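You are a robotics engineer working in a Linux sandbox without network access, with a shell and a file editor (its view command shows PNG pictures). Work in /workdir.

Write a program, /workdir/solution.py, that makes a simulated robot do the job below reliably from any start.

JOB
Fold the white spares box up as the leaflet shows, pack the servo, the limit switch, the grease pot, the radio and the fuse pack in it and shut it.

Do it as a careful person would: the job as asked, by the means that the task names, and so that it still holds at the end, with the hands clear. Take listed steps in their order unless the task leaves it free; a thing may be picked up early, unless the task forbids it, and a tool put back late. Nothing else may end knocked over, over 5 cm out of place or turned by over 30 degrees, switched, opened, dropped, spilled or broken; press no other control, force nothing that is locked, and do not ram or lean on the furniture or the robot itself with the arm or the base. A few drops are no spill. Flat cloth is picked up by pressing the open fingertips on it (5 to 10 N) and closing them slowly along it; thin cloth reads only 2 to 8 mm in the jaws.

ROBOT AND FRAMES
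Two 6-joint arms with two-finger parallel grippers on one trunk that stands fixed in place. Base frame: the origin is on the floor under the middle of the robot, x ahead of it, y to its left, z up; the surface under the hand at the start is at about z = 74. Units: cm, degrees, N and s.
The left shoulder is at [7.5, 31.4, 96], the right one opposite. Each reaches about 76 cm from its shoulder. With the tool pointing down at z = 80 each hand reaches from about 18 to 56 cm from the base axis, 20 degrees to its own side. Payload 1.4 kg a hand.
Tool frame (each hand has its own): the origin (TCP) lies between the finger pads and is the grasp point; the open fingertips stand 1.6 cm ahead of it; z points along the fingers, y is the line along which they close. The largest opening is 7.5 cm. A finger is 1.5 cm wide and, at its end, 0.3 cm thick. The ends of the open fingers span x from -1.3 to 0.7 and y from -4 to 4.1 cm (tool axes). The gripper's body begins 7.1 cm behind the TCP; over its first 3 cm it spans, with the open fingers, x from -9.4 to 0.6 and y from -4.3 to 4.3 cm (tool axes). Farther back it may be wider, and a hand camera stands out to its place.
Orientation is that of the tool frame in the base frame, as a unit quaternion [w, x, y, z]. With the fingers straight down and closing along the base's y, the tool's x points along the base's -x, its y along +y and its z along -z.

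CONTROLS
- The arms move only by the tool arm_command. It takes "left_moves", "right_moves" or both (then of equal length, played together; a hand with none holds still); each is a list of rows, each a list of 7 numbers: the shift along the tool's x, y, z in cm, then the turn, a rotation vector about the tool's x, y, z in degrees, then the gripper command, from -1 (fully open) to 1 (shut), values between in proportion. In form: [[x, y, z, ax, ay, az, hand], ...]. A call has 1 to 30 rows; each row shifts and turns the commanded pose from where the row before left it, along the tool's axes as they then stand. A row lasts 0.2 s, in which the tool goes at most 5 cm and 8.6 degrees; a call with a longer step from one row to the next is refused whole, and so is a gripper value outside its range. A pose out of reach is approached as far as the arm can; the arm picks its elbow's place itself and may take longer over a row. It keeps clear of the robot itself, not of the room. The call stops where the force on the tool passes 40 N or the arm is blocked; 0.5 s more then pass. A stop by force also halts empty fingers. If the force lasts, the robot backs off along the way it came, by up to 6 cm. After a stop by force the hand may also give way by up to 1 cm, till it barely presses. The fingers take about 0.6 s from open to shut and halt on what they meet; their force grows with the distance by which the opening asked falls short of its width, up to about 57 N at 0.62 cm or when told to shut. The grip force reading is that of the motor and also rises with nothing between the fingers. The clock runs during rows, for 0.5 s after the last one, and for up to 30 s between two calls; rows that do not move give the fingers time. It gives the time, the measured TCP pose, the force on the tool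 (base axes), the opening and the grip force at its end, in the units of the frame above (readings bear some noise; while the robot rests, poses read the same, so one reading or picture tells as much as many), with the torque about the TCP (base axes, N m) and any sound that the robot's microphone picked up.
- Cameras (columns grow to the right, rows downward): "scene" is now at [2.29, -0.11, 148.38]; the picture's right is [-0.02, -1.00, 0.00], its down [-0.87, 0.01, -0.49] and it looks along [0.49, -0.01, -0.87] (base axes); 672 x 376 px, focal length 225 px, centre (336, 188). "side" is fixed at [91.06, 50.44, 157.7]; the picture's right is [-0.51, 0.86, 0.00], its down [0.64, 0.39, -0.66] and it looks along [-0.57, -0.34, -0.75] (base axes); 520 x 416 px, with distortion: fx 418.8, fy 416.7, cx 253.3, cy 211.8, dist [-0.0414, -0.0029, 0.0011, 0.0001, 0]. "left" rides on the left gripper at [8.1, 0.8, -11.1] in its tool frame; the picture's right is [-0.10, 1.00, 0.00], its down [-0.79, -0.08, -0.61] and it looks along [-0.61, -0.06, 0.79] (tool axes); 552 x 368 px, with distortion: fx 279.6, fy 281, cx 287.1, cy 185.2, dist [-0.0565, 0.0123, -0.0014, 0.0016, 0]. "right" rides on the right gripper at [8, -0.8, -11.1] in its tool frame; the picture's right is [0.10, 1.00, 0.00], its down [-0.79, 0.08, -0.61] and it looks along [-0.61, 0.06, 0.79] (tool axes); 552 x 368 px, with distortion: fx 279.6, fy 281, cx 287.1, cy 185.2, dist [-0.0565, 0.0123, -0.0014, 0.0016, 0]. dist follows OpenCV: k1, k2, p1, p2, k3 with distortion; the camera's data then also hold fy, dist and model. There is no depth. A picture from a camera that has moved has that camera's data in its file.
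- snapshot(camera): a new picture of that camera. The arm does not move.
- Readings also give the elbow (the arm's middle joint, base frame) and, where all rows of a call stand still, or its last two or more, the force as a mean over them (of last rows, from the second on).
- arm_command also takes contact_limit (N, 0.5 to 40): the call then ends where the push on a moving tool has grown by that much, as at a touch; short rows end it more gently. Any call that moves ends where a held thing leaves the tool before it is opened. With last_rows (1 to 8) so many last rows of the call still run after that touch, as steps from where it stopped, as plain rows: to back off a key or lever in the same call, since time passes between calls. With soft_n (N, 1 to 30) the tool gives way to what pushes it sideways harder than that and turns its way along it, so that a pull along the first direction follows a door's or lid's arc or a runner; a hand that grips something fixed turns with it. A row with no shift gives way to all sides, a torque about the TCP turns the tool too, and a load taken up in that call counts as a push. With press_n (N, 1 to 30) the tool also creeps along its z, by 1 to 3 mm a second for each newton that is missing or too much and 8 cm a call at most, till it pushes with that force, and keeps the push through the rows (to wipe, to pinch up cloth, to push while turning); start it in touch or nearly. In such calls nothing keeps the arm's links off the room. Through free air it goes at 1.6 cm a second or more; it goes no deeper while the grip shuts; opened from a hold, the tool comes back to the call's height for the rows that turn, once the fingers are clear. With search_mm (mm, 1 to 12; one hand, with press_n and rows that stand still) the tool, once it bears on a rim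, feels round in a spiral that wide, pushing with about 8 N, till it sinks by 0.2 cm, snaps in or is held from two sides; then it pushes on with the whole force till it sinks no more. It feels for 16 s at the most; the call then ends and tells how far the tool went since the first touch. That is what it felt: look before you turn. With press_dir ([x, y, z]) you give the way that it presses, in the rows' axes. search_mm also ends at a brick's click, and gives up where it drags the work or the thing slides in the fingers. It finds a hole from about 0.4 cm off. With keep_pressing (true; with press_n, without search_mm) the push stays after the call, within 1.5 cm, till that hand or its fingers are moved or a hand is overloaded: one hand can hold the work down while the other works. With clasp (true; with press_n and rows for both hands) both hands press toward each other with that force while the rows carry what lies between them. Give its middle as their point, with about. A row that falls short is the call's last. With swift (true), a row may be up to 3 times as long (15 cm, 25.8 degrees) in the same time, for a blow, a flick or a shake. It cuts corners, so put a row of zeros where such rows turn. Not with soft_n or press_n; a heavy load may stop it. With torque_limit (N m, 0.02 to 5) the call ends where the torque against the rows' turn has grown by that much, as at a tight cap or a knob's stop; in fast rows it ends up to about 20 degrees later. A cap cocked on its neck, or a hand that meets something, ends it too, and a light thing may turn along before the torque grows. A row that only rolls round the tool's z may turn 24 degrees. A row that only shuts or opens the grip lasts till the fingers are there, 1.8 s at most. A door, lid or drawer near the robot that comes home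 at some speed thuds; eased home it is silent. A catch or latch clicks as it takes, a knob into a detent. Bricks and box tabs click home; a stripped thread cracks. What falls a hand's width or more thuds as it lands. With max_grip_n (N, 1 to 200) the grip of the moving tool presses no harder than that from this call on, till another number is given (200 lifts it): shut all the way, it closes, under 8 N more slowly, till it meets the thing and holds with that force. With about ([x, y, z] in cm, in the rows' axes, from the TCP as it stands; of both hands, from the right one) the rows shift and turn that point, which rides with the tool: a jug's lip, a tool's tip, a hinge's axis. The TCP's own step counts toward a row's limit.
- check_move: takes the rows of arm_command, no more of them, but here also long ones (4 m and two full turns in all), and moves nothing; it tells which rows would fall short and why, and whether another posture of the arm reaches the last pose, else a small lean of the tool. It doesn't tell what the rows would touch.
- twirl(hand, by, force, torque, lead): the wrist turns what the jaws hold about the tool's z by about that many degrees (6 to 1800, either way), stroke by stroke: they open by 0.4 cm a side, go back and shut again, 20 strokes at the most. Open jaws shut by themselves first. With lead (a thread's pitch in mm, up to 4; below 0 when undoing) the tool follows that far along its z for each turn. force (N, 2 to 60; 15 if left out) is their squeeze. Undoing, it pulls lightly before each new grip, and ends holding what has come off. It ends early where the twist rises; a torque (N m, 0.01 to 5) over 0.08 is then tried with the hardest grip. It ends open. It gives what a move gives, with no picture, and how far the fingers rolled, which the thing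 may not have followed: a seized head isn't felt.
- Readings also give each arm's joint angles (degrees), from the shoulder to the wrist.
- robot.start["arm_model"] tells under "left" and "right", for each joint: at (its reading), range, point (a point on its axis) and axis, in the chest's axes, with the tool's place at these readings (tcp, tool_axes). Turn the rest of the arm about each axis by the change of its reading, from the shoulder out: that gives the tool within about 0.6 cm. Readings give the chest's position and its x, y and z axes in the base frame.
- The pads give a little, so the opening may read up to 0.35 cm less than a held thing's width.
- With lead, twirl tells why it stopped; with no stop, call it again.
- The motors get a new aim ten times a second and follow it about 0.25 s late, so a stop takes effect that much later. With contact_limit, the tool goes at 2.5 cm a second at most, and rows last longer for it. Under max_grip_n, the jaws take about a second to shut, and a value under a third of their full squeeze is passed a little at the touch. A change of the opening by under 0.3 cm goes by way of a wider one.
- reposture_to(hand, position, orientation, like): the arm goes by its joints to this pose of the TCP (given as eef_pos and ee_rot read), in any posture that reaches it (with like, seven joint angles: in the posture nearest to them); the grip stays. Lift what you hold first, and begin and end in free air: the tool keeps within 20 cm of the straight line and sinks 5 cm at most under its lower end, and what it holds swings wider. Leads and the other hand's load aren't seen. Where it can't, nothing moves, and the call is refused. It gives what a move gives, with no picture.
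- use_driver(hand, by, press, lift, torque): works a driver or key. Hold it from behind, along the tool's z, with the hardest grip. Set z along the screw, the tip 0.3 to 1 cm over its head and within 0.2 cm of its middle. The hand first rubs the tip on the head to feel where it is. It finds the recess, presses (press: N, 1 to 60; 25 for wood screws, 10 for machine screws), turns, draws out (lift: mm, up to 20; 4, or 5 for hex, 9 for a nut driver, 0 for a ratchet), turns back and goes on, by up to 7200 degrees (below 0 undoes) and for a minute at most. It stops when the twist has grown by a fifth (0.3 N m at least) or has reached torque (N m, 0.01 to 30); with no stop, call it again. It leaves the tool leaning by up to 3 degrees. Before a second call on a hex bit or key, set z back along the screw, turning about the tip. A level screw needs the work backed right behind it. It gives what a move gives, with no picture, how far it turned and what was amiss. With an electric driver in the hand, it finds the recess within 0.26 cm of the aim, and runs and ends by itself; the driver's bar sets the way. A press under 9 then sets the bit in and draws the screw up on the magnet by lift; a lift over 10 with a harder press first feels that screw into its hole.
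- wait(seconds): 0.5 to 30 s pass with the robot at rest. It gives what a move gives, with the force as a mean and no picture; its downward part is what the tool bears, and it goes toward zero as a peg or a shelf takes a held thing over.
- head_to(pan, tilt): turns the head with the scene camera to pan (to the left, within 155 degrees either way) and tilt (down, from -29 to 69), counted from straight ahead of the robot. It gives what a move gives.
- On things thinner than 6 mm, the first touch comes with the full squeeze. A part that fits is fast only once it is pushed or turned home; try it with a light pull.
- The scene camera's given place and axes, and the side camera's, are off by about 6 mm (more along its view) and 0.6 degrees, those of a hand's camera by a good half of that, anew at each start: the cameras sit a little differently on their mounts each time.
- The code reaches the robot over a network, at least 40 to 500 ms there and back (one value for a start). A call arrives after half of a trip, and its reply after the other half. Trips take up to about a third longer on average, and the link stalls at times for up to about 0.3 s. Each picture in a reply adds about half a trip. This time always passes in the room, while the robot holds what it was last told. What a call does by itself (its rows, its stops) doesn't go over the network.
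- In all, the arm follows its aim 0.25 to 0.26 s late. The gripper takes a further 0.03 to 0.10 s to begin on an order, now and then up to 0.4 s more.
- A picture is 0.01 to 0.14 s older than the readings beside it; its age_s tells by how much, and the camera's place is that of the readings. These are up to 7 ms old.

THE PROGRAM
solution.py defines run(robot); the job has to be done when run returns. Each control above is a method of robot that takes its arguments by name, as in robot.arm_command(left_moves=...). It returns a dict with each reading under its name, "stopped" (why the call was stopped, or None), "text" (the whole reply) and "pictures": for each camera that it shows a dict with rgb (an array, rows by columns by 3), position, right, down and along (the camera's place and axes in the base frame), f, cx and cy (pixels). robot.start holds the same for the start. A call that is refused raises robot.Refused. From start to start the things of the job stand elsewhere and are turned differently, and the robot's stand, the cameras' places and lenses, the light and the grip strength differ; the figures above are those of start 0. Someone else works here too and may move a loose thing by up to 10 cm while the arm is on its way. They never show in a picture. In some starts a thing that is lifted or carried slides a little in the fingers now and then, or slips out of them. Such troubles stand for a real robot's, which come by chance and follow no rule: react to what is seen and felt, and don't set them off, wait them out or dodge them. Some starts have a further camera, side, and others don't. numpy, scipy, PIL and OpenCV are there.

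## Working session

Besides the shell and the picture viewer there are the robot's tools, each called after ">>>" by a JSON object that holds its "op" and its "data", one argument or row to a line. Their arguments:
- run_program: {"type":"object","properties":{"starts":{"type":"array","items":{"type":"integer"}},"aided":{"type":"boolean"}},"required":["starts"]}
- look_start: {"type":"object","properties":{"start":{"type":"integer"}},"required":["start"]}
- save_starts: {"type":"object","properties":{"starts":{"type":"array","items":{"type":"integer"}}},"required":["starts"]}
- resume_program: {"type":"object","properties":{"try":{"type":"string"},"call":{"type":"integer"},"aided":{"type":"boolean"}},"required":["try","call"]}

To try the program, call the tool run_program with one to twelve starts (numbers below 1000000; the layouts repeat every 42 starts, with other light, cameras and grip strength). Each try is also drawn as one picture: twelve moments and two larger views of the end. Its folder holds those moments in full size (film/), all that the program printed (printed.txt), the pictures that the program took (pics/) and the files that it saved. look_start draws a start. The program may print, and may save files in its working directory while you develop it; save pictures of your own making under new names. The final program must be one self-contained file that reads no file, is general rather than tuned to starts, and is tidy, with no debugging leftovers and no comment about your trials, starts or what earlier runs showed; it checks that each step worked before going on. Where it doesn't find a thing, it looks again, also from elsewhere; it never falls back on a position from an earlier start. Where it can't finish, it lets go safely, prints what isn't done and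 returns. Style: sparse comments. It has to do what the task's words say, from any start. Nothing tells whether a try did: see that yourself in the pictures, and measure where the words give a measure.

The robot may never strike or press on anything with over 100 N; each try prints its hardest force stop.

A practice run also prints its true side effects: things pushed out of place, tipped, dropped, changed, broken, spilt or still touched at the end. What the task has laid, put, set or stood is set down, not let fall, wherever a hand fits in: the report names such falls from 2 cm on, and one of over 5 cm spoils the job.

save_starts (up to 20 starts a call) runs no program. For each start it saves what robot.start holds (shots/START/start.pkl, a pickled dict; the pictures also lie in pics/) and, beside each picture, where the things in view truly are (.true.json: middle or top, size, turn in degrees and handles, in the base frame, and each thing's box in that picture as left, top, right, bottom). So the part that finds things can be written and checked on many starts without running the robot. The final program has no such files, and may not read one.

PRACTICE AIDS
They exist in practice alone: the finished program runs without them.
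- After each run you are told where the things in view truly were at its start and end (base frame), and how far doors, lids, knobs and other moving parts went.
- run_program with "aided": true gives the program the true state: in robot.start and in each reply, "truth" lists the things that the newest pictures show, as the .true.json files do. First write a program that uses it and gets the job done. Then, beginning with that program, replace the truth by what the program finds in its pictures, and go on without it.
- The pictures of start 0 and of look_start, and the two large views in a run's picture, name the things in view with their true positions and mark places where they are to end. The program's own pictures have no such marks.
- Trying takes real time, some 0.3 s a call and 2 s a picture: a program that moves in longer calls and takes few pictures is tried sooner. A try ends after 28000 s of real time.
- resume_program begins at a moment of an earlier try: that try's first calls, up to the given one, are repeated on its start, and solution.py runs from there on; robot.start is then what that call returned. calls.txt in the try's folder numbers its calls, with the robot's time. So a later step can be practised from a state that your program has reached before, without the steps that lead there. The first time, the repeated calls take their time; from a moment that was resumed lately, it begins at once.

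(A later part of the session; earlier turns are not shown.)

```bash
cd /workdir; cat src/base.py src/plan.py src/bench.py
```

```text
"""Folds the white spares box from its flat blank, packs five parts in it and shuts it."""
import functools
import itertools
import re

import cv2
import numpy as np
from scipy import ndimage
from scipy.optimize import least_squares
from scipy.spatial.transform import Rotation

HANDS = ('left', 'right')
TABLE = 74.0
DOWN = np.diag([-1.0, 1.0, -1.0])


class Trouble(Exception):
    """A step that could not be done."""


def vec(*a):
    return np.array(a, float)


def unit(v):
    return np.asarray(v, float) / np.linalg.norm(v)


def cos(degrees):
    return np.cos(np.radians(degrees))


def sin(degrees):
    return np.sin(np.radians(degrees))


def bearing(y, x):
    return np.degrees(np.arctan2(y, x))


def wrap(degrees, period=360):
    return (degrees + period / 2) % period - period / 2


def rot(v):
    """The matrix of a rotation vector in degrees."""
    return cv2.Rodrigues(np.radians(np.asarray(v, float)))[0]


def unrot(R):
    return np.degrees(Rotation.from_matrix(R).as_rotvec())


def pose(R=None, p=(0, 0, 0)):
    T = np.eye(4)
    if R is not None:
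        T[:3, :3] = R
    T[:3, 3] = p
    return T


def shift(x, y, z):
    return pose(None, (x, y, z))


def planar(x, y, yaw, z=0.0):
    return pose(rot((0, 0, yaw)), (x, y, z))


def yaw_of(T):
    return bearing(T[1, 0], T[0, 0])


def nudge(x):
    return pose(rot(x[:3]), x[3:6])


def inv(T):
    return pose(T[:3, :3].T, -T[:3, :3].T @ T[:3, 3])


def apply(T, X):
    return np.asarray(X, float) @ T[:3, :3].T + T[:3, 3]


def turn_about(point, v):
    R = rot(v)
    return pose(R, np.asarray(point, float) - R @ point)


def blend(A, B, s):
    return pose(A[:3, :3] @ rot(s * unrot(A[:3, :3].T @ B[:3, :3])), A[:3, 3] + s * (B[:3, 3] - A[:3, 3]))


def apart(A, B):
    """The distance and the angle between two poses."""
    return np.linalg.norm(B[:3, 3] - A[:3, 3]), np.linalg.norm(unrot(A[:3, :3].T @ B[:3, :3]))


class Chain:
    """The kinematics of an arm: an upright joint, three parallel ones and a two-joint wrist."""

    def __init__(self, model, chest):
        self.used = [i for i, a in enumerate(model['axis']) if np.linalg.norm(a) > 0.5]
        self.at = np.array(model['at'], float)[self.used]
        self.lo, self.hi = np.array(model['range'], float)[self.used].T
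        self.points = apply(chest, np.array(model['point'])[self.used])
        self.axes = np.array([chest[:3, :3] @ unit(model['axis'][i]) for i in self.used])
        self.tool = chest @ pose(Rotation.from_matrix(np.array(model['tool_axes']).T).as_matrix(), model['tcp'])
        normal, bend, roll = self.axes[[1, 4, 5]]
        self.square = self.at.copy()
        self.square[4] += wrap(bearing(-normal @ roll, normal @ np.cross(bend, roll)), 180)
        T, points, axes = self.frames(self.square)
        wrist = points[5] + axes[5] * ((points[4] - points[5]) @ axes[5])
        self.wrist = apply(inv(T), wrist)
        self.heading = bearing(-axes[1][0], axes[1][1])
        back = rot((0, 0, -self.heading))
        self.plane = [complex(*(back @ (p - points[0]))[[0, 2]]) for p in (*points[1:4], wrist)]
        self.basis = Rotation.from_matrix(back @ np.array([axes[1], axes[4], np.cross(axes[1], axes[4])]).T).as_matrix()
        self.roll_sign = np.sign(axes[5] @ np.cross(axes[1], axes[4]))
        self.rest = (back @ T[:3, :3]).T @ self.basis

    def frames(self, q):
        T, points, axes = np.eye(4), [], []
        for p, a, d in zip(self.points, self.axes, q - self.at):
            points.append(apply(T, p))
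            axes.append(T[:3, :3] @ a)
            T = T @ turn_about(p, a * d)
        return T @ self.tool, np.array(points), np.array(axes)

    def forward(self, q):
        return self.frames(q)[0]

    def inverse(self, T):
        """Joint angles for an array of tool poses, and the room in degrees that is left to the nearest limit."""
        R = T[..., :3, :3]
        W = T[..., :3, 3] + R @ self.wrist - self.points[0]
        heading = bearing(W[..., 1], W[..., 0])
        c, s = cos(heading)[..., None], sin(heading)[..., None]
        M = np.stack([c * R[..., 0, :] + s * R[..., 1, :], c * R[..., 1, :] - s * R[..., 0, :], R[..., 2, :]], -2)
        M = self.basis.T @ M @ self.rest
        pitch = bearing(-M[..., 1, 2], M[..., 2, 2])
        bend = np.degrees(np.arcsin(np.clip(M[..., 0, 2], -1, 1)))
        roll = bearing(-M[..., 0, 1], M[..., 0, 0]) * self.roll_sign
        shoulder, elbow, hand, wrist = self.plane
        span = np.hypot(W[..., 0], W[..., 1]) + 1j * W[..., 2] - shoulder
        span = span - (wrist - hand) * np.exp(-1j * np.radians(pitch))
        a, b, d = abs(elbow - shoulder), abs(hand - elbow), np.abs(span)
        upper = np.angle(span) + np.arccos(np.clip((a * a + d * d - b * b) / (2 * a * d), -1, 1))
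        lower = np.angle(span - a * np.exp(1j * upper))
        first = wrap(np.degrees(np.angle(elbow - shoulder) - upper))
        second = wrap(np.degrees(np.angle(hand - elbow) - lower))
        turn = wrap(heading - self.heading) * np.sign(self.axes[0][2])
        q = wrap(self.square + np.stack([turn, first, second - first, pitch - second, bend, roll], -1))
        return q, np.minimum(np.minimum(q - self.lo, self.hi - q).min(-1), 5 * (a + b - 0.6 - d))


class Picture:
    def __init__(self, data):
        self.rgb = np.asarray(data['rgb'])
        self.K = np.array([[data['f'], 0, data['cx']], [0, data.get('fy', data['f']), data['cy']], [0, 0, 1.0]])
        self.dist = np.array(data.get('dist', np.zeros(5)), float)
        R = Rotation.from_matrix(np.array([data['right'], data['down'], data['along']]).T).as_matrix()
        self.given = pose(R, data['position'])
        self.T = self.given
        self.balls = []

    def pixels(self, C):
        """The pixels of points in the camera's frame."""
        z = np.maximum(C[..., 2], 0.5)
        x, y = C[..., 0] / z, C[..., 1] / z
        k1, k2, p1, p2 = self.dist[:4]
        r = np.minimum(x * x + y * y, 2.5)
        g = 1 + r * (k1 + k2 * r)
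        u = x * g + 2 * p1 * x * y + p2 * (r + 2 * x * x)
        v = y * g + 2 * p2 * x * y + p1 * (r + 2 * y * y)
        return np.stack([self.K[0, 0] * u + self.K[0, 2], self.K[1, 1] * v + self.K[1, 2]], -1)

    def project(self, X, T=None):
        return self.pixels(apply(inv(self.T if T is None else T), X))

    def on_plane(self, uv, z):
        n = cv2.undistortPoints(np.array(uv, float).reshape(-1, 1, 2), self.K, self.dist).reshape(-1, 2)
        d = np.c_[n, np.ones(len(n))] @ self.T[:3, :3].T
        return self.T[:3, 3] + d * ((z - self.T[2, 3]) / np.minimum(d[:, 2], -1e-3))[:, None]

    def from_above(self, xs, ys, z):
        """The level plane at height z on a grid (rows along x, columns along y), and where it is in view."""
        X = np.stack([*np.meshgrid(xs, ys, indexing='ij'), np.full((len(xs), len(ys)), z)], -1)
        C = apply(inv(self.T), X)
        uv = self.pixels(C).astype(np.float32)
        h, w = self.rgb.shape[:2]
        seen = (C[..., 2] > 1) & (uv > 0).all(-1) & (uv < (w - 1, h - 1)).all(-1)
        return cv2.remap(self.rgb, uv, None, cv2.INTER_LINEAR).astype(np.float32), seen


class Way:
    """One way to do a step: the hand's key poses in the box frame, what it costs and how it is carried out."""

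    def __init__(self, cost, poses, width, touches=(), bears=None, **details):
        self.cost, self.poses, self.width, self.touches, self.bears = cost, np.array(poses), width, touches, bears
        self.arm = self.only = None
        self.fixed, self.margin = slice(None), 0.7
        self.__dict__.update(details)

    def clearance(self, angles):
        """How near the hand comes to the table and to the panels that it isn't meant to touch."""
        cloud, finger = hand_cloud(self.width)
        P = spread(self.poses[self.fixed], cloud)
        least = P[:, ~finger, 2].min()
        for name, T, hull in zip(NAMES, panel_poses(angles), HULLS):
            if T[2, 2] < 0.995 or apply(T, vec(*hull[0], 0))[2] > 1:
                Q = apply(inv(T), P[:, ~finger] if name in self.touches else P)
                out = np.maximum(np.r_[hull.min(0), 0] - Q, Q - np.r_[hull.max(0), CARD])
                least = min(least, np.linalg.norm(np.maximum(out, 0), axis=-1).min())
        return least

    def clear(self, angles):
        return self.clearance(angles) > self.margin


def standing_walls(angles):
    return [name for name in ('side+', 'side-') if angles[name] > 50]


class Planner(Bench):
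    """Chooses among the ways to do a step, and shifts the box where none is in reach."""

    def __init__(self, robot):
        super().__init__(robot)
        self.loose = {}
        self.bounds = None

    def claim_space(self):
        """The box may be moved within the span of the blank and the parts, but no farther from the robot."""
        P = apply(self.B, footprint({}))
        ys = np.r_[P[:, 1], [T[1, 3] for T in self.loose.values()]]
        self.bounds = (vec(15, ys.min() - 1), vec(P[:, 0].max() + 1.5, ys.max() + 1))

    def part_gap(self, P, but=()):
        return gap_to({name: T for name, T in self.loose.items() if name not in but}, P)

    def costs(self, ways, boxes, margin):
        """The cost of each way with each arm at each pose of the box; infinite where it can't be done."""
        table = np.full((len(boxes), len(ways), 2), np.inf)
        for j, way in enumerate(ways):
            poses = boxes[:, None] @ way.poses
            fine = self.part_gap(spread(poses, hand_points(way.width)), way.touches).min(1) > 0.6
            if way.bears is not None:
                fine &= spread(boxes, way.bears[None])[:, 0, 0] > self.edge + margin / 2
            for k, arm in enumerate(self.arms):
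                if way.only in (None, arm):
                    room = arm.room(poses, way.width).min(1)
                    table[:, j, k] = np.where(fine & (room > margin), way.cost + 0.3 * np.maximum(12 - room, 0), np.inf)
        return table

    def places(self):
        """Poses to which the box can be slid, nearest first, with the cost of going there."""
        turns = np.arange(-60, 61, 6) if standing_walls(self.angles) else [0]
        steps = np.array(list(itertools.product(np.arange(-14, 9, 2), np.arange(-21, 22, 3), turns)))
        cost = np.linalg.norm(steps * vec(1, 0.8, 0.35), axis=1)
        x, y, yaw = self.B[0, 3], self.B[1, 3], yaw_of(self.B)
        rim = footprint(self.angles)
        weight = rim.mean(0)[None]
        start = self.part_gap(apply(self.B, rim))
        for i in np.argsort(cost)[1:]:
            path = np.array([planar(*(vec(x, y, yaw) + s * steps[i]), TABLE) for s in (0.25, 0.5, 0.75, 1)])
            P = spread(path, rim)
            if (P[-1, :, :2] > self.bounds[0]).all() and (P[-1, :, :2] < self.bounds[1]).all() \
                    and min(path[-1, 0, 3] - 2, spread(path[-1], weight)[0, 0]) > self.edge + 4.5:
                overhang = max(0, self.edge + 10 - path[-1, 0, 3])
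                yield path[-1], cost[i] + overhang + 8 * max(0, min(start, 1) - self.part_gap(P).min())

    def better_place(self, steps):
        """The cost of sliding the box to where all these steps can be done, and that pose; None if there is none."""
        best, least = None, np.inf
        places = self.places()
        while True:
            batch = list(itertools.islice(places, 60))
            if not batch or min(cost for _, cost in batch) > least:
                return least, best
            boxes = np.array([B for B, _ in batch])
            total = sum(self.costs(ways, boxes, 6).min((1, 2)) for ways in steps) + [cost for _, cost in batch]
            if total.min() < least:
                best, least = boxes[total.argmin()], total.min()

    def best(self, ways):
        """The best of the ways with the box where it is, or None."""
        table = self.costs(ways, self.B[None], 3)[0]
        if not np.isfinite(table).any():
            return None
        j, k = np.unravel_index(table.argmin(), table.shape)
        ways[j].arm = self.arms[k]
        return ways[j]

    def easiest(self, options):
        """The key of those steps that are in reach, or else of those for which the box has to move least."""
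        options = {key: [[w for w in step if w.clear(self.angles)] for step in steps] for key, steps in options.items()}
        ready = [key for key, steps in options.items() if all(map(self.best, steps))]
        return ready[0] if ready else min(options, key=lambda key: self.better_place(options[key])[0] if all(options[key]) else np.inf)

    def choose(self, *steps, later=()):
        """The best way for each step. If the box has to move for them, it is put where the later steps can be done too."""
        steps, later = ([[w for w in step if w.clear(self.angles)] for step in s] for s in (steps, later))
        later = [step for step in later if step]
        for _ in range(5 if all(steps) else 0):
            best = [self.best(ways) for ways in steps]
            if all(best) and self.B[0, 3] > self.edge + 5:
                return best if len(best) > 1 else best[0]
            goals = (self.better_place(steps + later[:n])[1] for n in range(len(later), -1, -1))
            goal = next((B for B in goals if B is not None), None)
            if goal is None:
                break
            self.slide_box(goal)
        raise Trouble('no way was found to reach the box')


class Bench(Rig):
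    """The robot together with what it knows of the box."""

    def __init__(self, robot):
        super().__init__(robot)
        self.B = None
        self.angles = {name: 0.0 for name in HINGES}
        self.edge = 0.0

    def rest_pose(self, arm):
        return hand_pose(np.eye(4), (25, 48 * arm.side, TABLE + 23), arm.side, twist=115 * arm.side)

    def height(self):
        """A height over the table that clears the box and the parts."""
        return max(4.0, 2 + footprint(self.angles)[:, 2].max())

    def parked(self, arm):
        return apart(arm.goal, self.rest_pose(arm))[0] < 3

    def park(self, *arms):
        goals = {arm: self.rest_pose(arm) for arm in arms or self.arms if not self.parked(arm) or arm.unsure}
        if goals:
            self.travel(goals, max(16, self.height()), OPEN)

    def find_blank(self):
        for pan, tilt in ((0, 57), (15, 50), (-15, 64)):
            self.take(self.robot.head_to(pan=pan, tilt=tilt))
            view = View(self.picture(), (0.6, 0.6))
            fit = max((Fit([view], B, {}, slide=3, reaches=(5, 3, 2)) for B in blank_guesses(view.picture)),
                      key=lambda f: f.merit)
            if fit.share() > 0.6:
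                return fit.B
        raise Trouble('the flat box was not found')

    def sight_from_hands(self, B):
        """Looks at the blank from many postures of both arms, and at the fingertips in the same pictures."""
        sightings, tips = [], []
        for arm in self.arms:
            pictures = []
            for goal in survey_poses(arm, B, 7):
                self.travel({arm: goal}, 5)
                pictures.append(self.picture(arm))
                seen = sight_blank(pictures[-1], B)
                if seen:
                    sightings.append((arm, arm.q, pictures[-1].given, *seen))
            mount = inv(arm.read) @ pictures[-1].given
            pixels = sight_tips(pictures, mount, arm.width)
            if pixels is not None:
                tips.append((arm, pictures[0], mount, arm.width, pixels))
            self.park(arm)
        return sightings, tips

    def survey(self):
        """Finds the blank and calibrates both arms and the head's camera on it."""
        self.park()
        B = self.find_blank()
        for _ in range(3):
            sightings, tips = self.sight_from_hands(B)
            before, B = B, self.find_blank()
            if apart(before, B)[0] < 1 and all(sum(s[0] is arm for s in sightings) >= 4 for arm in self.arms):
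                break
        else:
            raise Trouble('the hand cameras did not make out the blank')
        self.B = calibrate(self.arms, sightings, tips, B)
        view = View(self.picture(), (0.7, 0.7))
        self.scene_error = inv(view.picture.given) @ Fit([view], self.B, {}, slide=0.01, reaches=(7, 5, 3, 2)).cameras[0]
        view.picture.T = view.picture.given @ self.scene_error
        self.edge = table_edge(view.picture, self.B)

    def interpret(self, views, changed, slide):
        """Lays the box on the views: first its pose, by the panels that haven't moved, then the hinges that have."""
        moved = {n for name in changed for n in family(name)}
        among = [n for n in NAMES if n not in moved]
        angles = dict(self.angles)
        guesses = [self.B] + slid_poses(views if slide < 3 else views[-1:], self.B, angles, slide, 3 * slide + 2, among)
        if slide >= 3:
            guesses += [slid_poses(views, B, angles, 1.2, 4, among)[0] for B in guesses[1:]]
        fit = max((Fit(views, B, angles, slide=1.5, reaches=(6, 3), among=among) for B in guesses), key=lambda f: f.merit)
        doubts = {n: 8 if n in changed else 2.5 for n in angles if n in changed or angles[n] > 2}
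        options = likely_angles(views, fit.B, angles, changed) if changed else [angles]
        return max((Fit(views, fit.B, a, doubts, slide=0.5, reaches=(5, 3, 3)) for a in options), key=lambda f: f.worth(changed))

    def make_out(self, views, changed, slide):
        fit = self.interpret(views, changed, slide)
        if fit.share() < 0.7:
            fit = max(fit, self.interpret(views, changed, 7), key=lambda f: f.merit - 5 * apart(f.B, self.B)[0])
        return fit

    def look(self, *arms, changed=None, slide=1.5):
        """Updates the box's pose and angles. changed gives the range in which each moved hinge may now stand."""
        changed = changed or {}
        views = [View(self.picture(arm), (0.25, 0.12)) for arm in arms] + [View(self.picture(), (0.12, 0.2))]
        self.seen(views, changed, slide)
        fit = self.make_out(views, changed, slide)
        idle = [arm for arm in self.arms if not arm.busy and not self.parked(arm)]
        if idle and (fit.share() < 0.6 or any(fit.share(family(name), 12) < 0.68 for name in changed)):
            self.park(*idle)
            views[-1] = View(self.picture(), (0.12, 0.2))
            self.seen(views, changed, slide)
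            fit = self.make_out(views, changed, slide)
        if fit.share() < 0.42:
            raise Trouble('the box was not made out')
        self.B, self.angles = planar(*fit.B[:2, 3], yaw_of(fit.B), TABLE), fit.angles
        return fit
```

```bash
cd /workdir; cat src/folds.py
```

```text
LEVEL = -2.5  # the roll that puts one fingertip on the card and the other on the table
GRIPPED = 0.12  # shut jaws read wider than this with card between them
SPOTS = {'side': (-6, 0, 6), 'wing': (-2, 0, 2), 'flap': (-4, 0, 4), 'roll': (-2, 0, 2), 'fron': (-3, 0, 3)}


def crease_frames(name, angles):
    """Hinge frames at the places along a flap where a hand may work."""
    return [hinge_frame(name, angles) @ shift(0, y + {'wing+': 1.2, 'wing-': -1.2}.get(name, 0), 0) for y in SPOTS[name[:4]]]


def about_crease(H, degrees):
    """The turn that folds the panel of this hinge frame on by so many degrees."""
    return turn_about(apply(H, (0, 0, CARD / 2)), -H[:3, 1] * degrees)


def jaw_pose(frame, inner, outer, y, side, pitch):
    """The pose and opening that put the two fingertips at these (x, z) of a frame."""
    (a, b), (c, d) = inner, outer
    return hand_pose(frame, ((a + c) / 2, y, (b + d) / 2), side, bearing(d - b, c - a), pitch), float(np.hypot(c - a, d - b))


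def rolled(way, anchor, roll, width):
    """The hand's pose in the box frame with one fingertip on the card, anchor cm inside the crease."""
    return hand_pose(way.H, (-anchor, 0, CARD), way.side, roll, way.pitch, at=TIP - vec(0, way.side * width / 2, 0))


def tip_loads(way, outer):
    """The push of each fingertip, when the one outside the flap bears this share."""
    return vec(1 - outer, outer)[::way.side] * 26


def sweeping_ways(name, angles):
    """One fingertip bears on the card inside a flap, while the hand rolls about it and the other one lifts the flap."""
    length, angle = panel_length(name), np.clip(angles[name], 0, 90)
    outer = length * cos(angle) + 0.4 + 0.7 * sin(angle)
    anchor = 1.25 if name == 'roll' else min(7.4 - outer, length + 1.3)
    tops = (43,) if name == 'roll' else (29,) if angle < 8 else (42, 33) if angle < 50 else (35,)
    ways = []
    for H, side, pitch, top in itertools.product(crease_frames(name, angles), (1, -1), (-12, 0, 12, 24), tops):
        way = Way(abs(pitch) / (5 if angle < 8 else 12) + (tops[0] - top) / 4, [], 6.0, family(name), apply(H, (-anchor, 0, 0)),
                  H=H, side=side, pitch=pitch, top=top, anchor=anchor, span=anchor + outer, length=length, angle=angle)
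        start = rolled(way, anchor, 0, way.span)
        way.poses = np.array([shift(0, 0, length * sin(angle) + 2) @ start, start, rolled(way, anchor, top / 2, way.span - 1),
                              rolled(way, anchor, top, 4)])
        if name == 'roll':
            way.touches = way.touches + ['front ear+', 'front ear-']
            way.cost += abs(H[0, 3]) + 3 * (pitch < 10) - abs(pitch) / 8
        ways.append(way)
    return ways


def ear_ways(arm, name, angles, most):
    """The jaws take an ear from above and turn it in. To reach farther, they may hold its wall upright meanwhile."""
    H, wall, ways = hinge_frame(name), PANELS[name][0], []
    up, out = H[:3, 1] * np.sign(H[0, 1] * H[0, 3]), H[:3, 0]
    edge_on = pose(np.array([np.cross(out, up), out, up]).T, apply(H, (0, 0, CARD / 2)))
    turns = np.r_[np.linspace(angles[name], most, 12), np.linspace(0.9 * most, 0.58 * most, 4)]
    for first, last in ((min(angles[wall] + 5, 90),) * 2, (92, 88)):
        walls = np.interp(turns - angles[name], (0, 40), (first, last))
        ears = np.array([panel_poses({wall: a, name: b})[NAMES.index(name)] for a, b in zip(walls, turns)])
        for side, pitch in itertools.product((1, -1), (-15, 0, 12, 24, 33)):
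            path = ears @ hand_pose(edge_on, (0, 3.2, 0.5), side, 0, pitch)
            entry = shift(np.sign(H[0, 3]) * 3.8 * (cos(angles[wall]) - cos(first)), 0, 0) @ path[0]
            ways.append(Way(abs(pitch) / 12 + (first == 92), [shift(0, 0, 3) @ entry, entry, *path[:12:2], path[11]], 2.5,
                            [name, wall], only=arm, path=path))
    return ways


def drawing_ways(angles, move):
    """The hand takes a wall that stands, leaning it in so that its fold is kept; or else it bears on the floor."""
    ways = []
    for name in standing_walls(angles):
        for H, side, pitch in itertools.product(crease_frames(name, angles), (1, -1), (-12, 0, 12, 24, 33)):
            T = about_crease(H, angles[name] - 90) @ hand_pose(H, (0, 0, 2.8), side, np.clip(90 - angles[name], 0, 7), pitch)
            lifted = [shift(0, 0, 3) @ T, move @ shift(0, 0, 4.5) @ T]
            ways.append(Way(abs(pitch) / 12, [T, move @ T] + lifted, 3.0, family(name), fixed=[0, 2]))
    for u, v, twist, pitch in itertools.product((-4, 0, 4), (1, 5), range(0, 360, 30), (0, 15, 28)) if not ways else ():
        T = hand_pose(np.eye(4), (u, v, CARD), 1, 0, pitch, twist)
        ways.append(Way(pitch / 12 + abs(u) / 4, [T, move @ T, shift(0, 0, 3) @ T], 7.5, fixed=[0, 2]))
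    return ways


def holding_ways(arm, end, depths):
    """Shut jaws bear on the card at these distances from one end of the floor, leaning away from it."""
    H = hinge_frame(end)
    ways = []
    for x, y, side, pitch in itertools.product(depths, (-3, 0, 3), (1, -1), (0, 14, 26)):
        T = hand_pose(H, (-x, y, CARD), side, 26, pitch)
        ways.append(Way(pitch / 12 + abs(y) / 6 + (max(depths) - x) / 2, [T, shift(0, 0, 7) @ T], 0.0, only=arm, bears=T[:3, 3]))
    return ways


def seating_ways(arm):
    """Shut jaws bear on the top of the front wall, and leave the room over the box free."""
    ways = []
    for twist, pitch in itertools.product(range(0, 360, 30), (0, 12, 24)):
        T = hand_pose(np.eye(4), (0, -8.85, 5.2), 1, 0, pitch, twist)
        if apply(T, hand_points(0.0))[:, 1].max() < -2:
            ways.append(Way(pitch / 24 + abs(sin(twist)), [T, shift(0, 0, 7) @ T], 0.0, NAMES, only=arm, bears=T[:3, 3]))
    return ways


def carried(grip, start, front, lean):
    """Where a hand that took the upright roll-over at one angle of the front wall goes, for another one and a lean inward."""
    inner = NAMES.index('inner')
    before, after = (panel_poses({'front': f, 'roll': 90 + tilt - f})[inner] for f, tilt in ((start, 0), (front, lean)))
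    return after @ inv(before) @ grip


def lifting_ways(arm, angles):
    """The jaws take the roll-over, crease it by leaning inward, and draw the front wall up by it."""
    start, ways = max(angles['front'], 0), []
    rise = shift(0, WALL * (1 - cos(start)), WALL * sin(start))
    for H, side, pitch, lean in itertools.product(rise @ np.array(crease_frames('roll', {})), (1, -1), (-12, 0, 12, 24), (42, 34)):
        poses = [hand_pose(H, tip, side, 0, pitch) for tip in ((2.5, 0, 0.4), (2.5, 0, 3.5), (0, 0, 2.7))]
        poses += [carried(poses[2], start, front, lean) for front in (0, 45, 85)]
        ways.append(Way(abs(pitch) / 12 + (42 - lean) / 4, poses + [poses[4] @ shift(0, 0, -4)], 3.0,
                        family('front') + ['front ear+', 'front ear-'], only=arm, H=H, side=side, pitch=pitch, lean=lean))
    return ways


def tucking_tips():
    """The (x, z) of the fingertip that folds the roll-over down, and of the one that backs the front wall.

    The wall is set nearly upright first, and leans out a little till the roll-over has passed over the ears.
    """
    tips = [((8, 7.2), (9, 7.2)), ((0.6, 7.5), (6.4, 3.4)), ((-0.7, 8), (3, 4.1)), ((-2.4, 8.3), (0.9, 4.4))]
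    for a in range(62, 173, 10):
        x, z, radius = (np.interp(a, (62, 115, 170), values) for values in ((0.8, 0.9, -0.45), (5.7, 5.6, 5.45), (3.75, 3.5, 3.3)))
        inner = x - radius * sin(a) + 0.15 * cos(a), z + radius * cos(a) + 0.15 * sin(a)
        tips.append((inner, (0.3 + 0.7 * max(x, 0), np.clip(inner[1] - 0.3, 2.2, 3.9))))
    return tips


def tucking_ways(arm):
    """The jaws fold the roll-over down near one end; then the hand leans along the wall and its body bears on the top."""
    H = hinge_frame('front')
    ways = []
    for side, pitch in itertools.product((1, -1), (-24, -12, 0, 12, 24)):
        path = [jaw_pose(H, *tips, 4.5 * side, side, pitch) for tips in tucking_tips()]
        seat = hand_pose(H, (-0.35, 4.5 * side, 3.3), side, 0, -30)
        shove = [hand_pose(H, (x, 4.5 * side, 4.3), side, -40, pitch) for x in (7, 0)]
        poses = [path[k][0] for k in (0, 1, 2, 3, 8, -1)] + [seat, shift(0, 0, 3) @ path[0][0], shift(0, 0, 5) @ seat]
        ways.append(Way(abs(pitch) / 12, poses, 4.2, NAMES, only=arm, fixed=[0, 1], path=path, seat=seat, shove=np.array(shove)))
    return ways


class Folder(Planner):
    def hover(self, arm, goal, width):
        """Takes a hand to the goal over the top of the box, after taking the other one out of the way."""
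        other = self.other(arm)
        if not (other.busy or self.parked(other)):
            self.park(other)
        self.travel({arm: goal}, self.height(), width)

    def approach(self, arm, goal, above, width, **options):
        self.hover(arm, shift(0, 0, above) @ goal, width)
        self.go(arm, goal, speed=4, **options)
        self.settle(arm)

    def lift_off(self, arm, cm):
        """Takes the load off a hand that bears down, and raises it."""
        rows = self.track(arm, [shift(0, 0, 0.02 * arm.load.sum()) @ arm.goal], 10, rest=2, load=(0, 0))
        arm.load = np.zeros(2)
        self.play({arm: rows + self.track(arm, [shift(0, 0, cm + 0.5) @ arm.goal], 10)[1:]}, max_grip_n=200)

    def slide_box(self, goal):
        """Draws the box over the table, as far toward the goal as one hand reaches."""
        for share in (1, 0.6, 0.3):
            end = blend(self.B, goal, share)
            ways = drawing_ways(self.angles, inv(self.B) @ end)
            way = self.best([w for w in ways if w.clear(self.angles)])
            if way:
                break
        else:
            raise Trouble('the box could not be moved')
        arm, start = way.arm, self.B @ way.poses[0]
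        if way.touches:
            self.approach(arm, start, 3, 3.0)
            self.jaws(arm, 0, rest=4, max_grip_n=200)
        else:
            self.approach(arm, shift(0, 0, 0.4) @ start, 1.5, OPEN)
            self.press(arm, (4, 4), 0.4)
        touch, move = arm.now, end @ inv(self.B)
        self.go(arm, move @ arm.goal, speed=5)
        miss = (move @ touch - arm.now)[:3, 3]
        self.go(arm, shift(miss[0], miss[1], 0) @ arm.goal, speed=3)
        moved = arm.now @ inv(touch) @ self.B
        self.B = planar(*moved[:2, 3], yaw_of(moved), TABLE)
        if way.touches:
            self.let_go(arm)
        else:
            arm.goal = shift(*(arm.now[:2, 3] - arm.goal[:2, 3]), 0) @ arm.goal
            self.lift_off(arm, 5)
        self.look(arm, slide=2.5)

    def set_down(self, way):
        """Puts the fingertips on either side of a flap's edge and bears down. Tells whether that went well."""
        arm, flat = way.arm, way.angle < 8
        start = self.B @ rolled(way, way.anchor, LEVEL, way.span)
        self.approach(arm, shift(0, 0, 0.45) @ start, way.length * sin(way.angle) + 1.2, way.span)
        if flat:
            self.press(arm, (4.5, 4.5), 0.45)
            self.go(arm, (arm.goal @ shift(0, -0.55 * way.side, 0), way.span - 1.2), rest=3, max_grip_n=20)
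            way.anchor = np.clip(arm.width - way.length * cos(way.angle), way.anchor - 0.7, way.anchor)
        stopped = self.press(arm, tip_loads(way, 0.4 * flat), 0.45 * (not flat))
        way.sunk = way.level = (self.B @ rolled(way, way.anchor, LEVEL, arm.width) - arm.goal)[2, 3]
        way.origin = 0.0
        way.origin = self.inside(way) - way.anchor
        return not stopped

    def inside(self, way):
        """How far inside the crease the inner fingertip stands."""
        return -apply(inv(self.B @ way.H) @ way.arm.now, TIP - vec(0, way.side * way.arm.width / 2, 0))[0] - way.origin

    def roll_to(self, way, roll, width, jaws=None, pull=0.3, **options):
        """Rolls the hand about its inner fingertip, and keeps that one's push up."""
        way.sunk += 0.7 * self.sinking(way.arm)
        way.roll = roll
        goal = shift(0, 0, -way.sunk) @ self.B @ rolled(way, way.anchor + pull, roll, width)
        options.setdefault('load', tip_loads(way, 0))
        return self.go(way.arm, goal, speed=2.5, width=jaws or width, **options)

    def prise(self, way):
        """Rolls the hand while its jaws pinch the edge of a flap that lies flat."""
        arm = way.arm
        jaws = arm.width - 1.2
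        stopped = self.roll_to(way, LEVEL, arm.width - 0.1, jaws, 0, load=arm.load, rest=2, max_grip_n=14)
        for roll in np.linspace(LEVEL, way.top, int(way.top / 6) + 2)[1:]:
            if stopped or arm.squeeze < 1.5:
                break
            stopped = self.roll_to(way, roll, arm.width, jaws, 0.1, max_grip_n=14 if roll < 19 else 11)
        return not stopped

    def roll_up(self, way, most):
        """Rolls the hand while its jaws press on a raised flap's edge; lays the flap over once the edge has slid up the pad."""
        arm = way.arm
        for roll in np.linspace(LEVEL, way.top, 5):
            steep = np.degrees(np.arcsin(min(sin(way.angle) + way.anchor / way.length * sin(roll - LEVEL), sin(79))))
            width = way.anchor * cos(roll) + way.length * cos(steep)
            jaws = max(width - 1.2, way.anchor * cos(roll) + 0.85)
            if self.roll_to(way, roll, width, jaws if roll == LEVEL or jaws < arm.opening - 0.32 else arm.opening,
                            rest=4 * (roll == LEVEL), max_grip_n=12 if steep > 52 else 8.5):
                return False
        inside = self.inside(way)
        if arm.width - inside * cos(roll) > way.length * cos(64) or inside < 2.6:
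            return True
        radius = min(0.75 * way.length, inside * sin(way.top))
        for angle in np.arange(roll + 85, most + 12, 12).clip(0, most):
            turned = about_crease(np.eye(4), angle)
            tip, edge = (apply(turned, (r, 0, z))[[0, 2]] + (inside, -CARD) for r, z in ((radius, 0), (way.length, CARD)))
            if edge @ tip < 0:
                break
            if self.roll_to(way, bearing(tip[1], tip[0]), np.linalg.norm(tip), pull=0.8, max_grip_n=30):
                return False
        return True

    def sweep(self, way, most):
        """Works a flap up as far as one placing of the hand allows, and keeps it there so that the fold sets."""
        arm = way.arm
        if self.set_down(way) and (self.prise(way) if way.angle < 8 else self.roll_up(way, most)):
            self.take(self.robot.wait(seconds=5))
            span = min(way.anchor + way.length + 0.3, OPEN)
            steps = ((way.roll, arm.width + 0.5, way.sunk - 0.1), (way.roll / 2, span, way.level - 0.15), (4, span, way.level - 0.3))
            self.go(arm, *[(shift(0, 0, -sunk) @ self.B @ rolled(way, way.anchor, r, w), w) for r, w, sunk in steps],
                    speed=7, load=arm.load / 2)
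        else:
            self.jaws(arm, min(arm.width + 2, OPEN), max_grip_n=200)
        self.lift_off(arm, way.length + 1)

    def stand_up(self, way, length, angle, rise=0.0):
        """Takes a half raised flap between the jaws, which set it upright as they shut."""
        arm, H = way.arm, self.B @ way.H
        depth = min(length * sin(angle) - 0.25, 2.4)
        low = length * sin(angle) + CARD / 2 - depth
        ends = length * cos(angle), low * cos(angle) / sin(angle)
        outer = max(ends) + (0.7 if angle < 45 else 1.3)
        inner = min(ends) - 1.3 if angle > 30 else -0.5
        self.approach(arm, hand_pose(H, ((outer + inner) / 2, 0, low), way.side, 0, way.pitch), depth + 1, outer - inner)
        self.jaws(arm, 0, rest=3, max_grip_n=9)
        tips = [((length - depth / sin(a) / 2) * cos(a), 0, (length + rise) * sin(a) + CARD / 2 - depth)
                for a in np.linspace(angle, 90, 5)[1:]]
        self.go(arm, *[hand_pose(H, tip, way.side, 0, way.pitch) for tip in tips], speed=2.5, max_grip_n=22)
        self.jaws(arm, 0, rest=2, max_grip_n=200)
        return arm.squeeze > 10 and GRIPPED < arm.width < 0.45

    def fold_ear(self, name, way, hold):
        arm, path = way.arm, self.B @ way.path
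        self.hold_down(hold)
        self.approach(arm, self.B @ way.poses[1], 3, 4.0)
        self.go(arm, (path[0], 1.5), (path[0], 0), speed=3, rest=4, max_grip_n=200)
        changed = {PANELS[name][0]: (30, 100)}
        if arm.width > GRIPPED:
            self.go(arm, *path[1:12], speed=8)
            changed = {name: (55 if arm.width > GRIPPED else -10, 120)}
            self.take(self.robot.wait(seconds=4))
            self.go(arm, *path[12:], speed=8)
        self.let_go(arm)
        self.release(hold.arm)
        self.look(arm, changed=changed)

    def raise_flap(self, name, most, enough, later=()):
        """Folds up a flap that lies on the table, till it rests at enough degrees. A way that gains nothing is dropped."""
        dropped = set()
        for _ in range(16):
            before = self.angles[name]
            if before >= enough - len(dropped):
                return
            ways = sweeping_ways(name, self.angles)
            ahead = later or [sweeping_ways(name, {**self.angles, name: 75})]
            try:
                way = self.choose([w for w in ways if (w.side, w.pitch) not in dropped], later=ahead)
            except Trouble:
                way = self.choose(ways, later=ahead)
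            self.sweep(way, most)
            self.look(way.arm, changed={name: (0, 105 if most else 50)})
            if self.angles[name] < before + 2:
                dropped.add((way.side, way.pitch))
        raise Trouble(f'the {name} did not fold up')

    def let_go(self, arm, width=2.5, rise=4.5):
        self.jaws(arm, width, rest=2)
        self.go(arm, shift(0, 0, rise) @ arm.goal)

    def front_arm(self):
        return self.arms[int(self.B[1, 1] > 0)]

    def back_arm(self):
        return self.other(self.front_arm())

    def hold_down(self, way, force=14):
        self.approach(way.arm, shift(0, 0, 0.4) @ self.B @ way.poses[0], 1.5, 0.0)
        self.press(way.arm, (force / 2, force / 2), 0.4)
        way.arm.busy = True

    def seat_top(self, way):
        """Presses the top of the front wall down as far as it goes, and keeps the box held by it."""
        self.hold_down(way, 16)
        for force in (14, 9):
            self.press(way.arm, (force, force))
            self.take(self.robot.wait(seconds=4))

    def release(self, arm):
        self.lift_off(arm, 7)
        arm.busy = False

    def lift_front(self, way, hold):
        """Creases the roll-over and draws the front wall up by it."""
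        arm, start = way.arm, max(self.angles['front'], 0)
        self.hold_down(hold)
        held = self.stand_up(way, panel_length('roll'), start + self.angles['roll'], 0.5)
        if held:
            grip = inv(self.B) @ arm.goal
            bend = [(start * (1 - s), way.lean * s) for s in np.linspace(0, 1, 7)[1:]]
            for part, seconds in ((bend, 6), ([(a, way.lean) for a in np.linspace(0, 85, 9)[1:]], 4)):
                self.go(arm, *[self.B @ carried(grip, start, *angles) for angles in part], speed=5)
                self.take(self.robot.wait(seconds=seconds))
            held = arm.width > GRIPPED
            self.go(arm, *[self.B @ carried(grip, start, a, way.lean) for a in (72, 60, 48)], speed=6)
        self.jaws(arm, 3.0, rest=2)
        self.go(arm, arm.goal @ shift(0, 0, -4.5))
        self.release(hold.arm)
        self.look(arm, changed={'front': (25, 65), 'roll': (40, 90)} if held else {'front': (0, 60), 'roll': (0, 90)})
        if self.angles['roll'] < 25:
            self.angles['roll'] = min(self.angles['roll'], 7)  # too low for the jaws: it has to be prised up further

    def roll_over(self, way):
        """Folds the roll-over down over the ears. Tells whether it went in without a jam."""
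        arm, path = way.arm, [(self.B @ T, width) for T, width in way.path]
        self.approach(arm, path[0][0], 2, path[0][1])
        if self.angles['front'] < 44:
            self.go(arm, *[(T, 0.0) for T in self.B @ way.shove], speed=6)
            self.take(self.robot.wait(seconds=6))
            self.go(arm, self.B @ way.shove[0], path[0], speed=7)
        self.go(arm, *path[1:4], speed=4, max_grip_n=200)
        for goal in path[4:]:
            if arm.squeeze > 6 and arm.width > 4.8:
                return False
            self.go(arm, goal, speed=3)
            for _ in range(3):
                if max(arm.force[2], arm.squeeze) < 21:
                    break
                self.take(self.robot.wait(seconds=3))
            if arm.force[2] > 26:
                return False
            arm.trim = arm.trim + 0.7 * vec(1, 1, arm.force[2] < 17) * (apply(arm.goal, TIP) - apply(arm.now, TIP))
        return True

    def click_in(self, way):
        """Holds the roll-over in with the jaws, and presses on its top with the hand's body."""
        arm = way.arm
        for width in (0.86, 0.78, 0.92):
            self.jaws(arm, 0.6, rest=16)
            arm.trim = np.zeros(3)
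            self.go(arm, self.B @ way.seat, speed=5, width=1.4)
            self.settle(arm, 0.25)
            self.jaws(arm, width, rest=5)
            self.go(arm, rest=28, press_n=30, press_dir=(-arm.read[2, :3]).tolist())
            self.jaws(arm, 1.3, rest=10)
            self.pin_aim(arm)
            if 'click' in self.heard:
                return

    def tuck_roll(self, way, hold):
        """Folds the roll-over down and presses its tabs into their slots. Tells whether they clicked."""
        self.hold_down(hold)
        self.heard = ''
        if self.roll_over(way):
            self.click_in(way)
        self.let_go(way.arm, max(way.arm.width + 1.5, 3.0), 7)
        self.release(hold.arm)
        clicked = 'click' in self.heard
        if clicked:
            self.angles.update({'front': 90, 'roll': 180, 'side+': 89, 'side-': 89, 'front ear+': 90, 'front ear-': 90})
        self.look(way.arm, changed=None if clicked else {'front': (0, 95), 'roll': (30, 135)})
        return clicked
```

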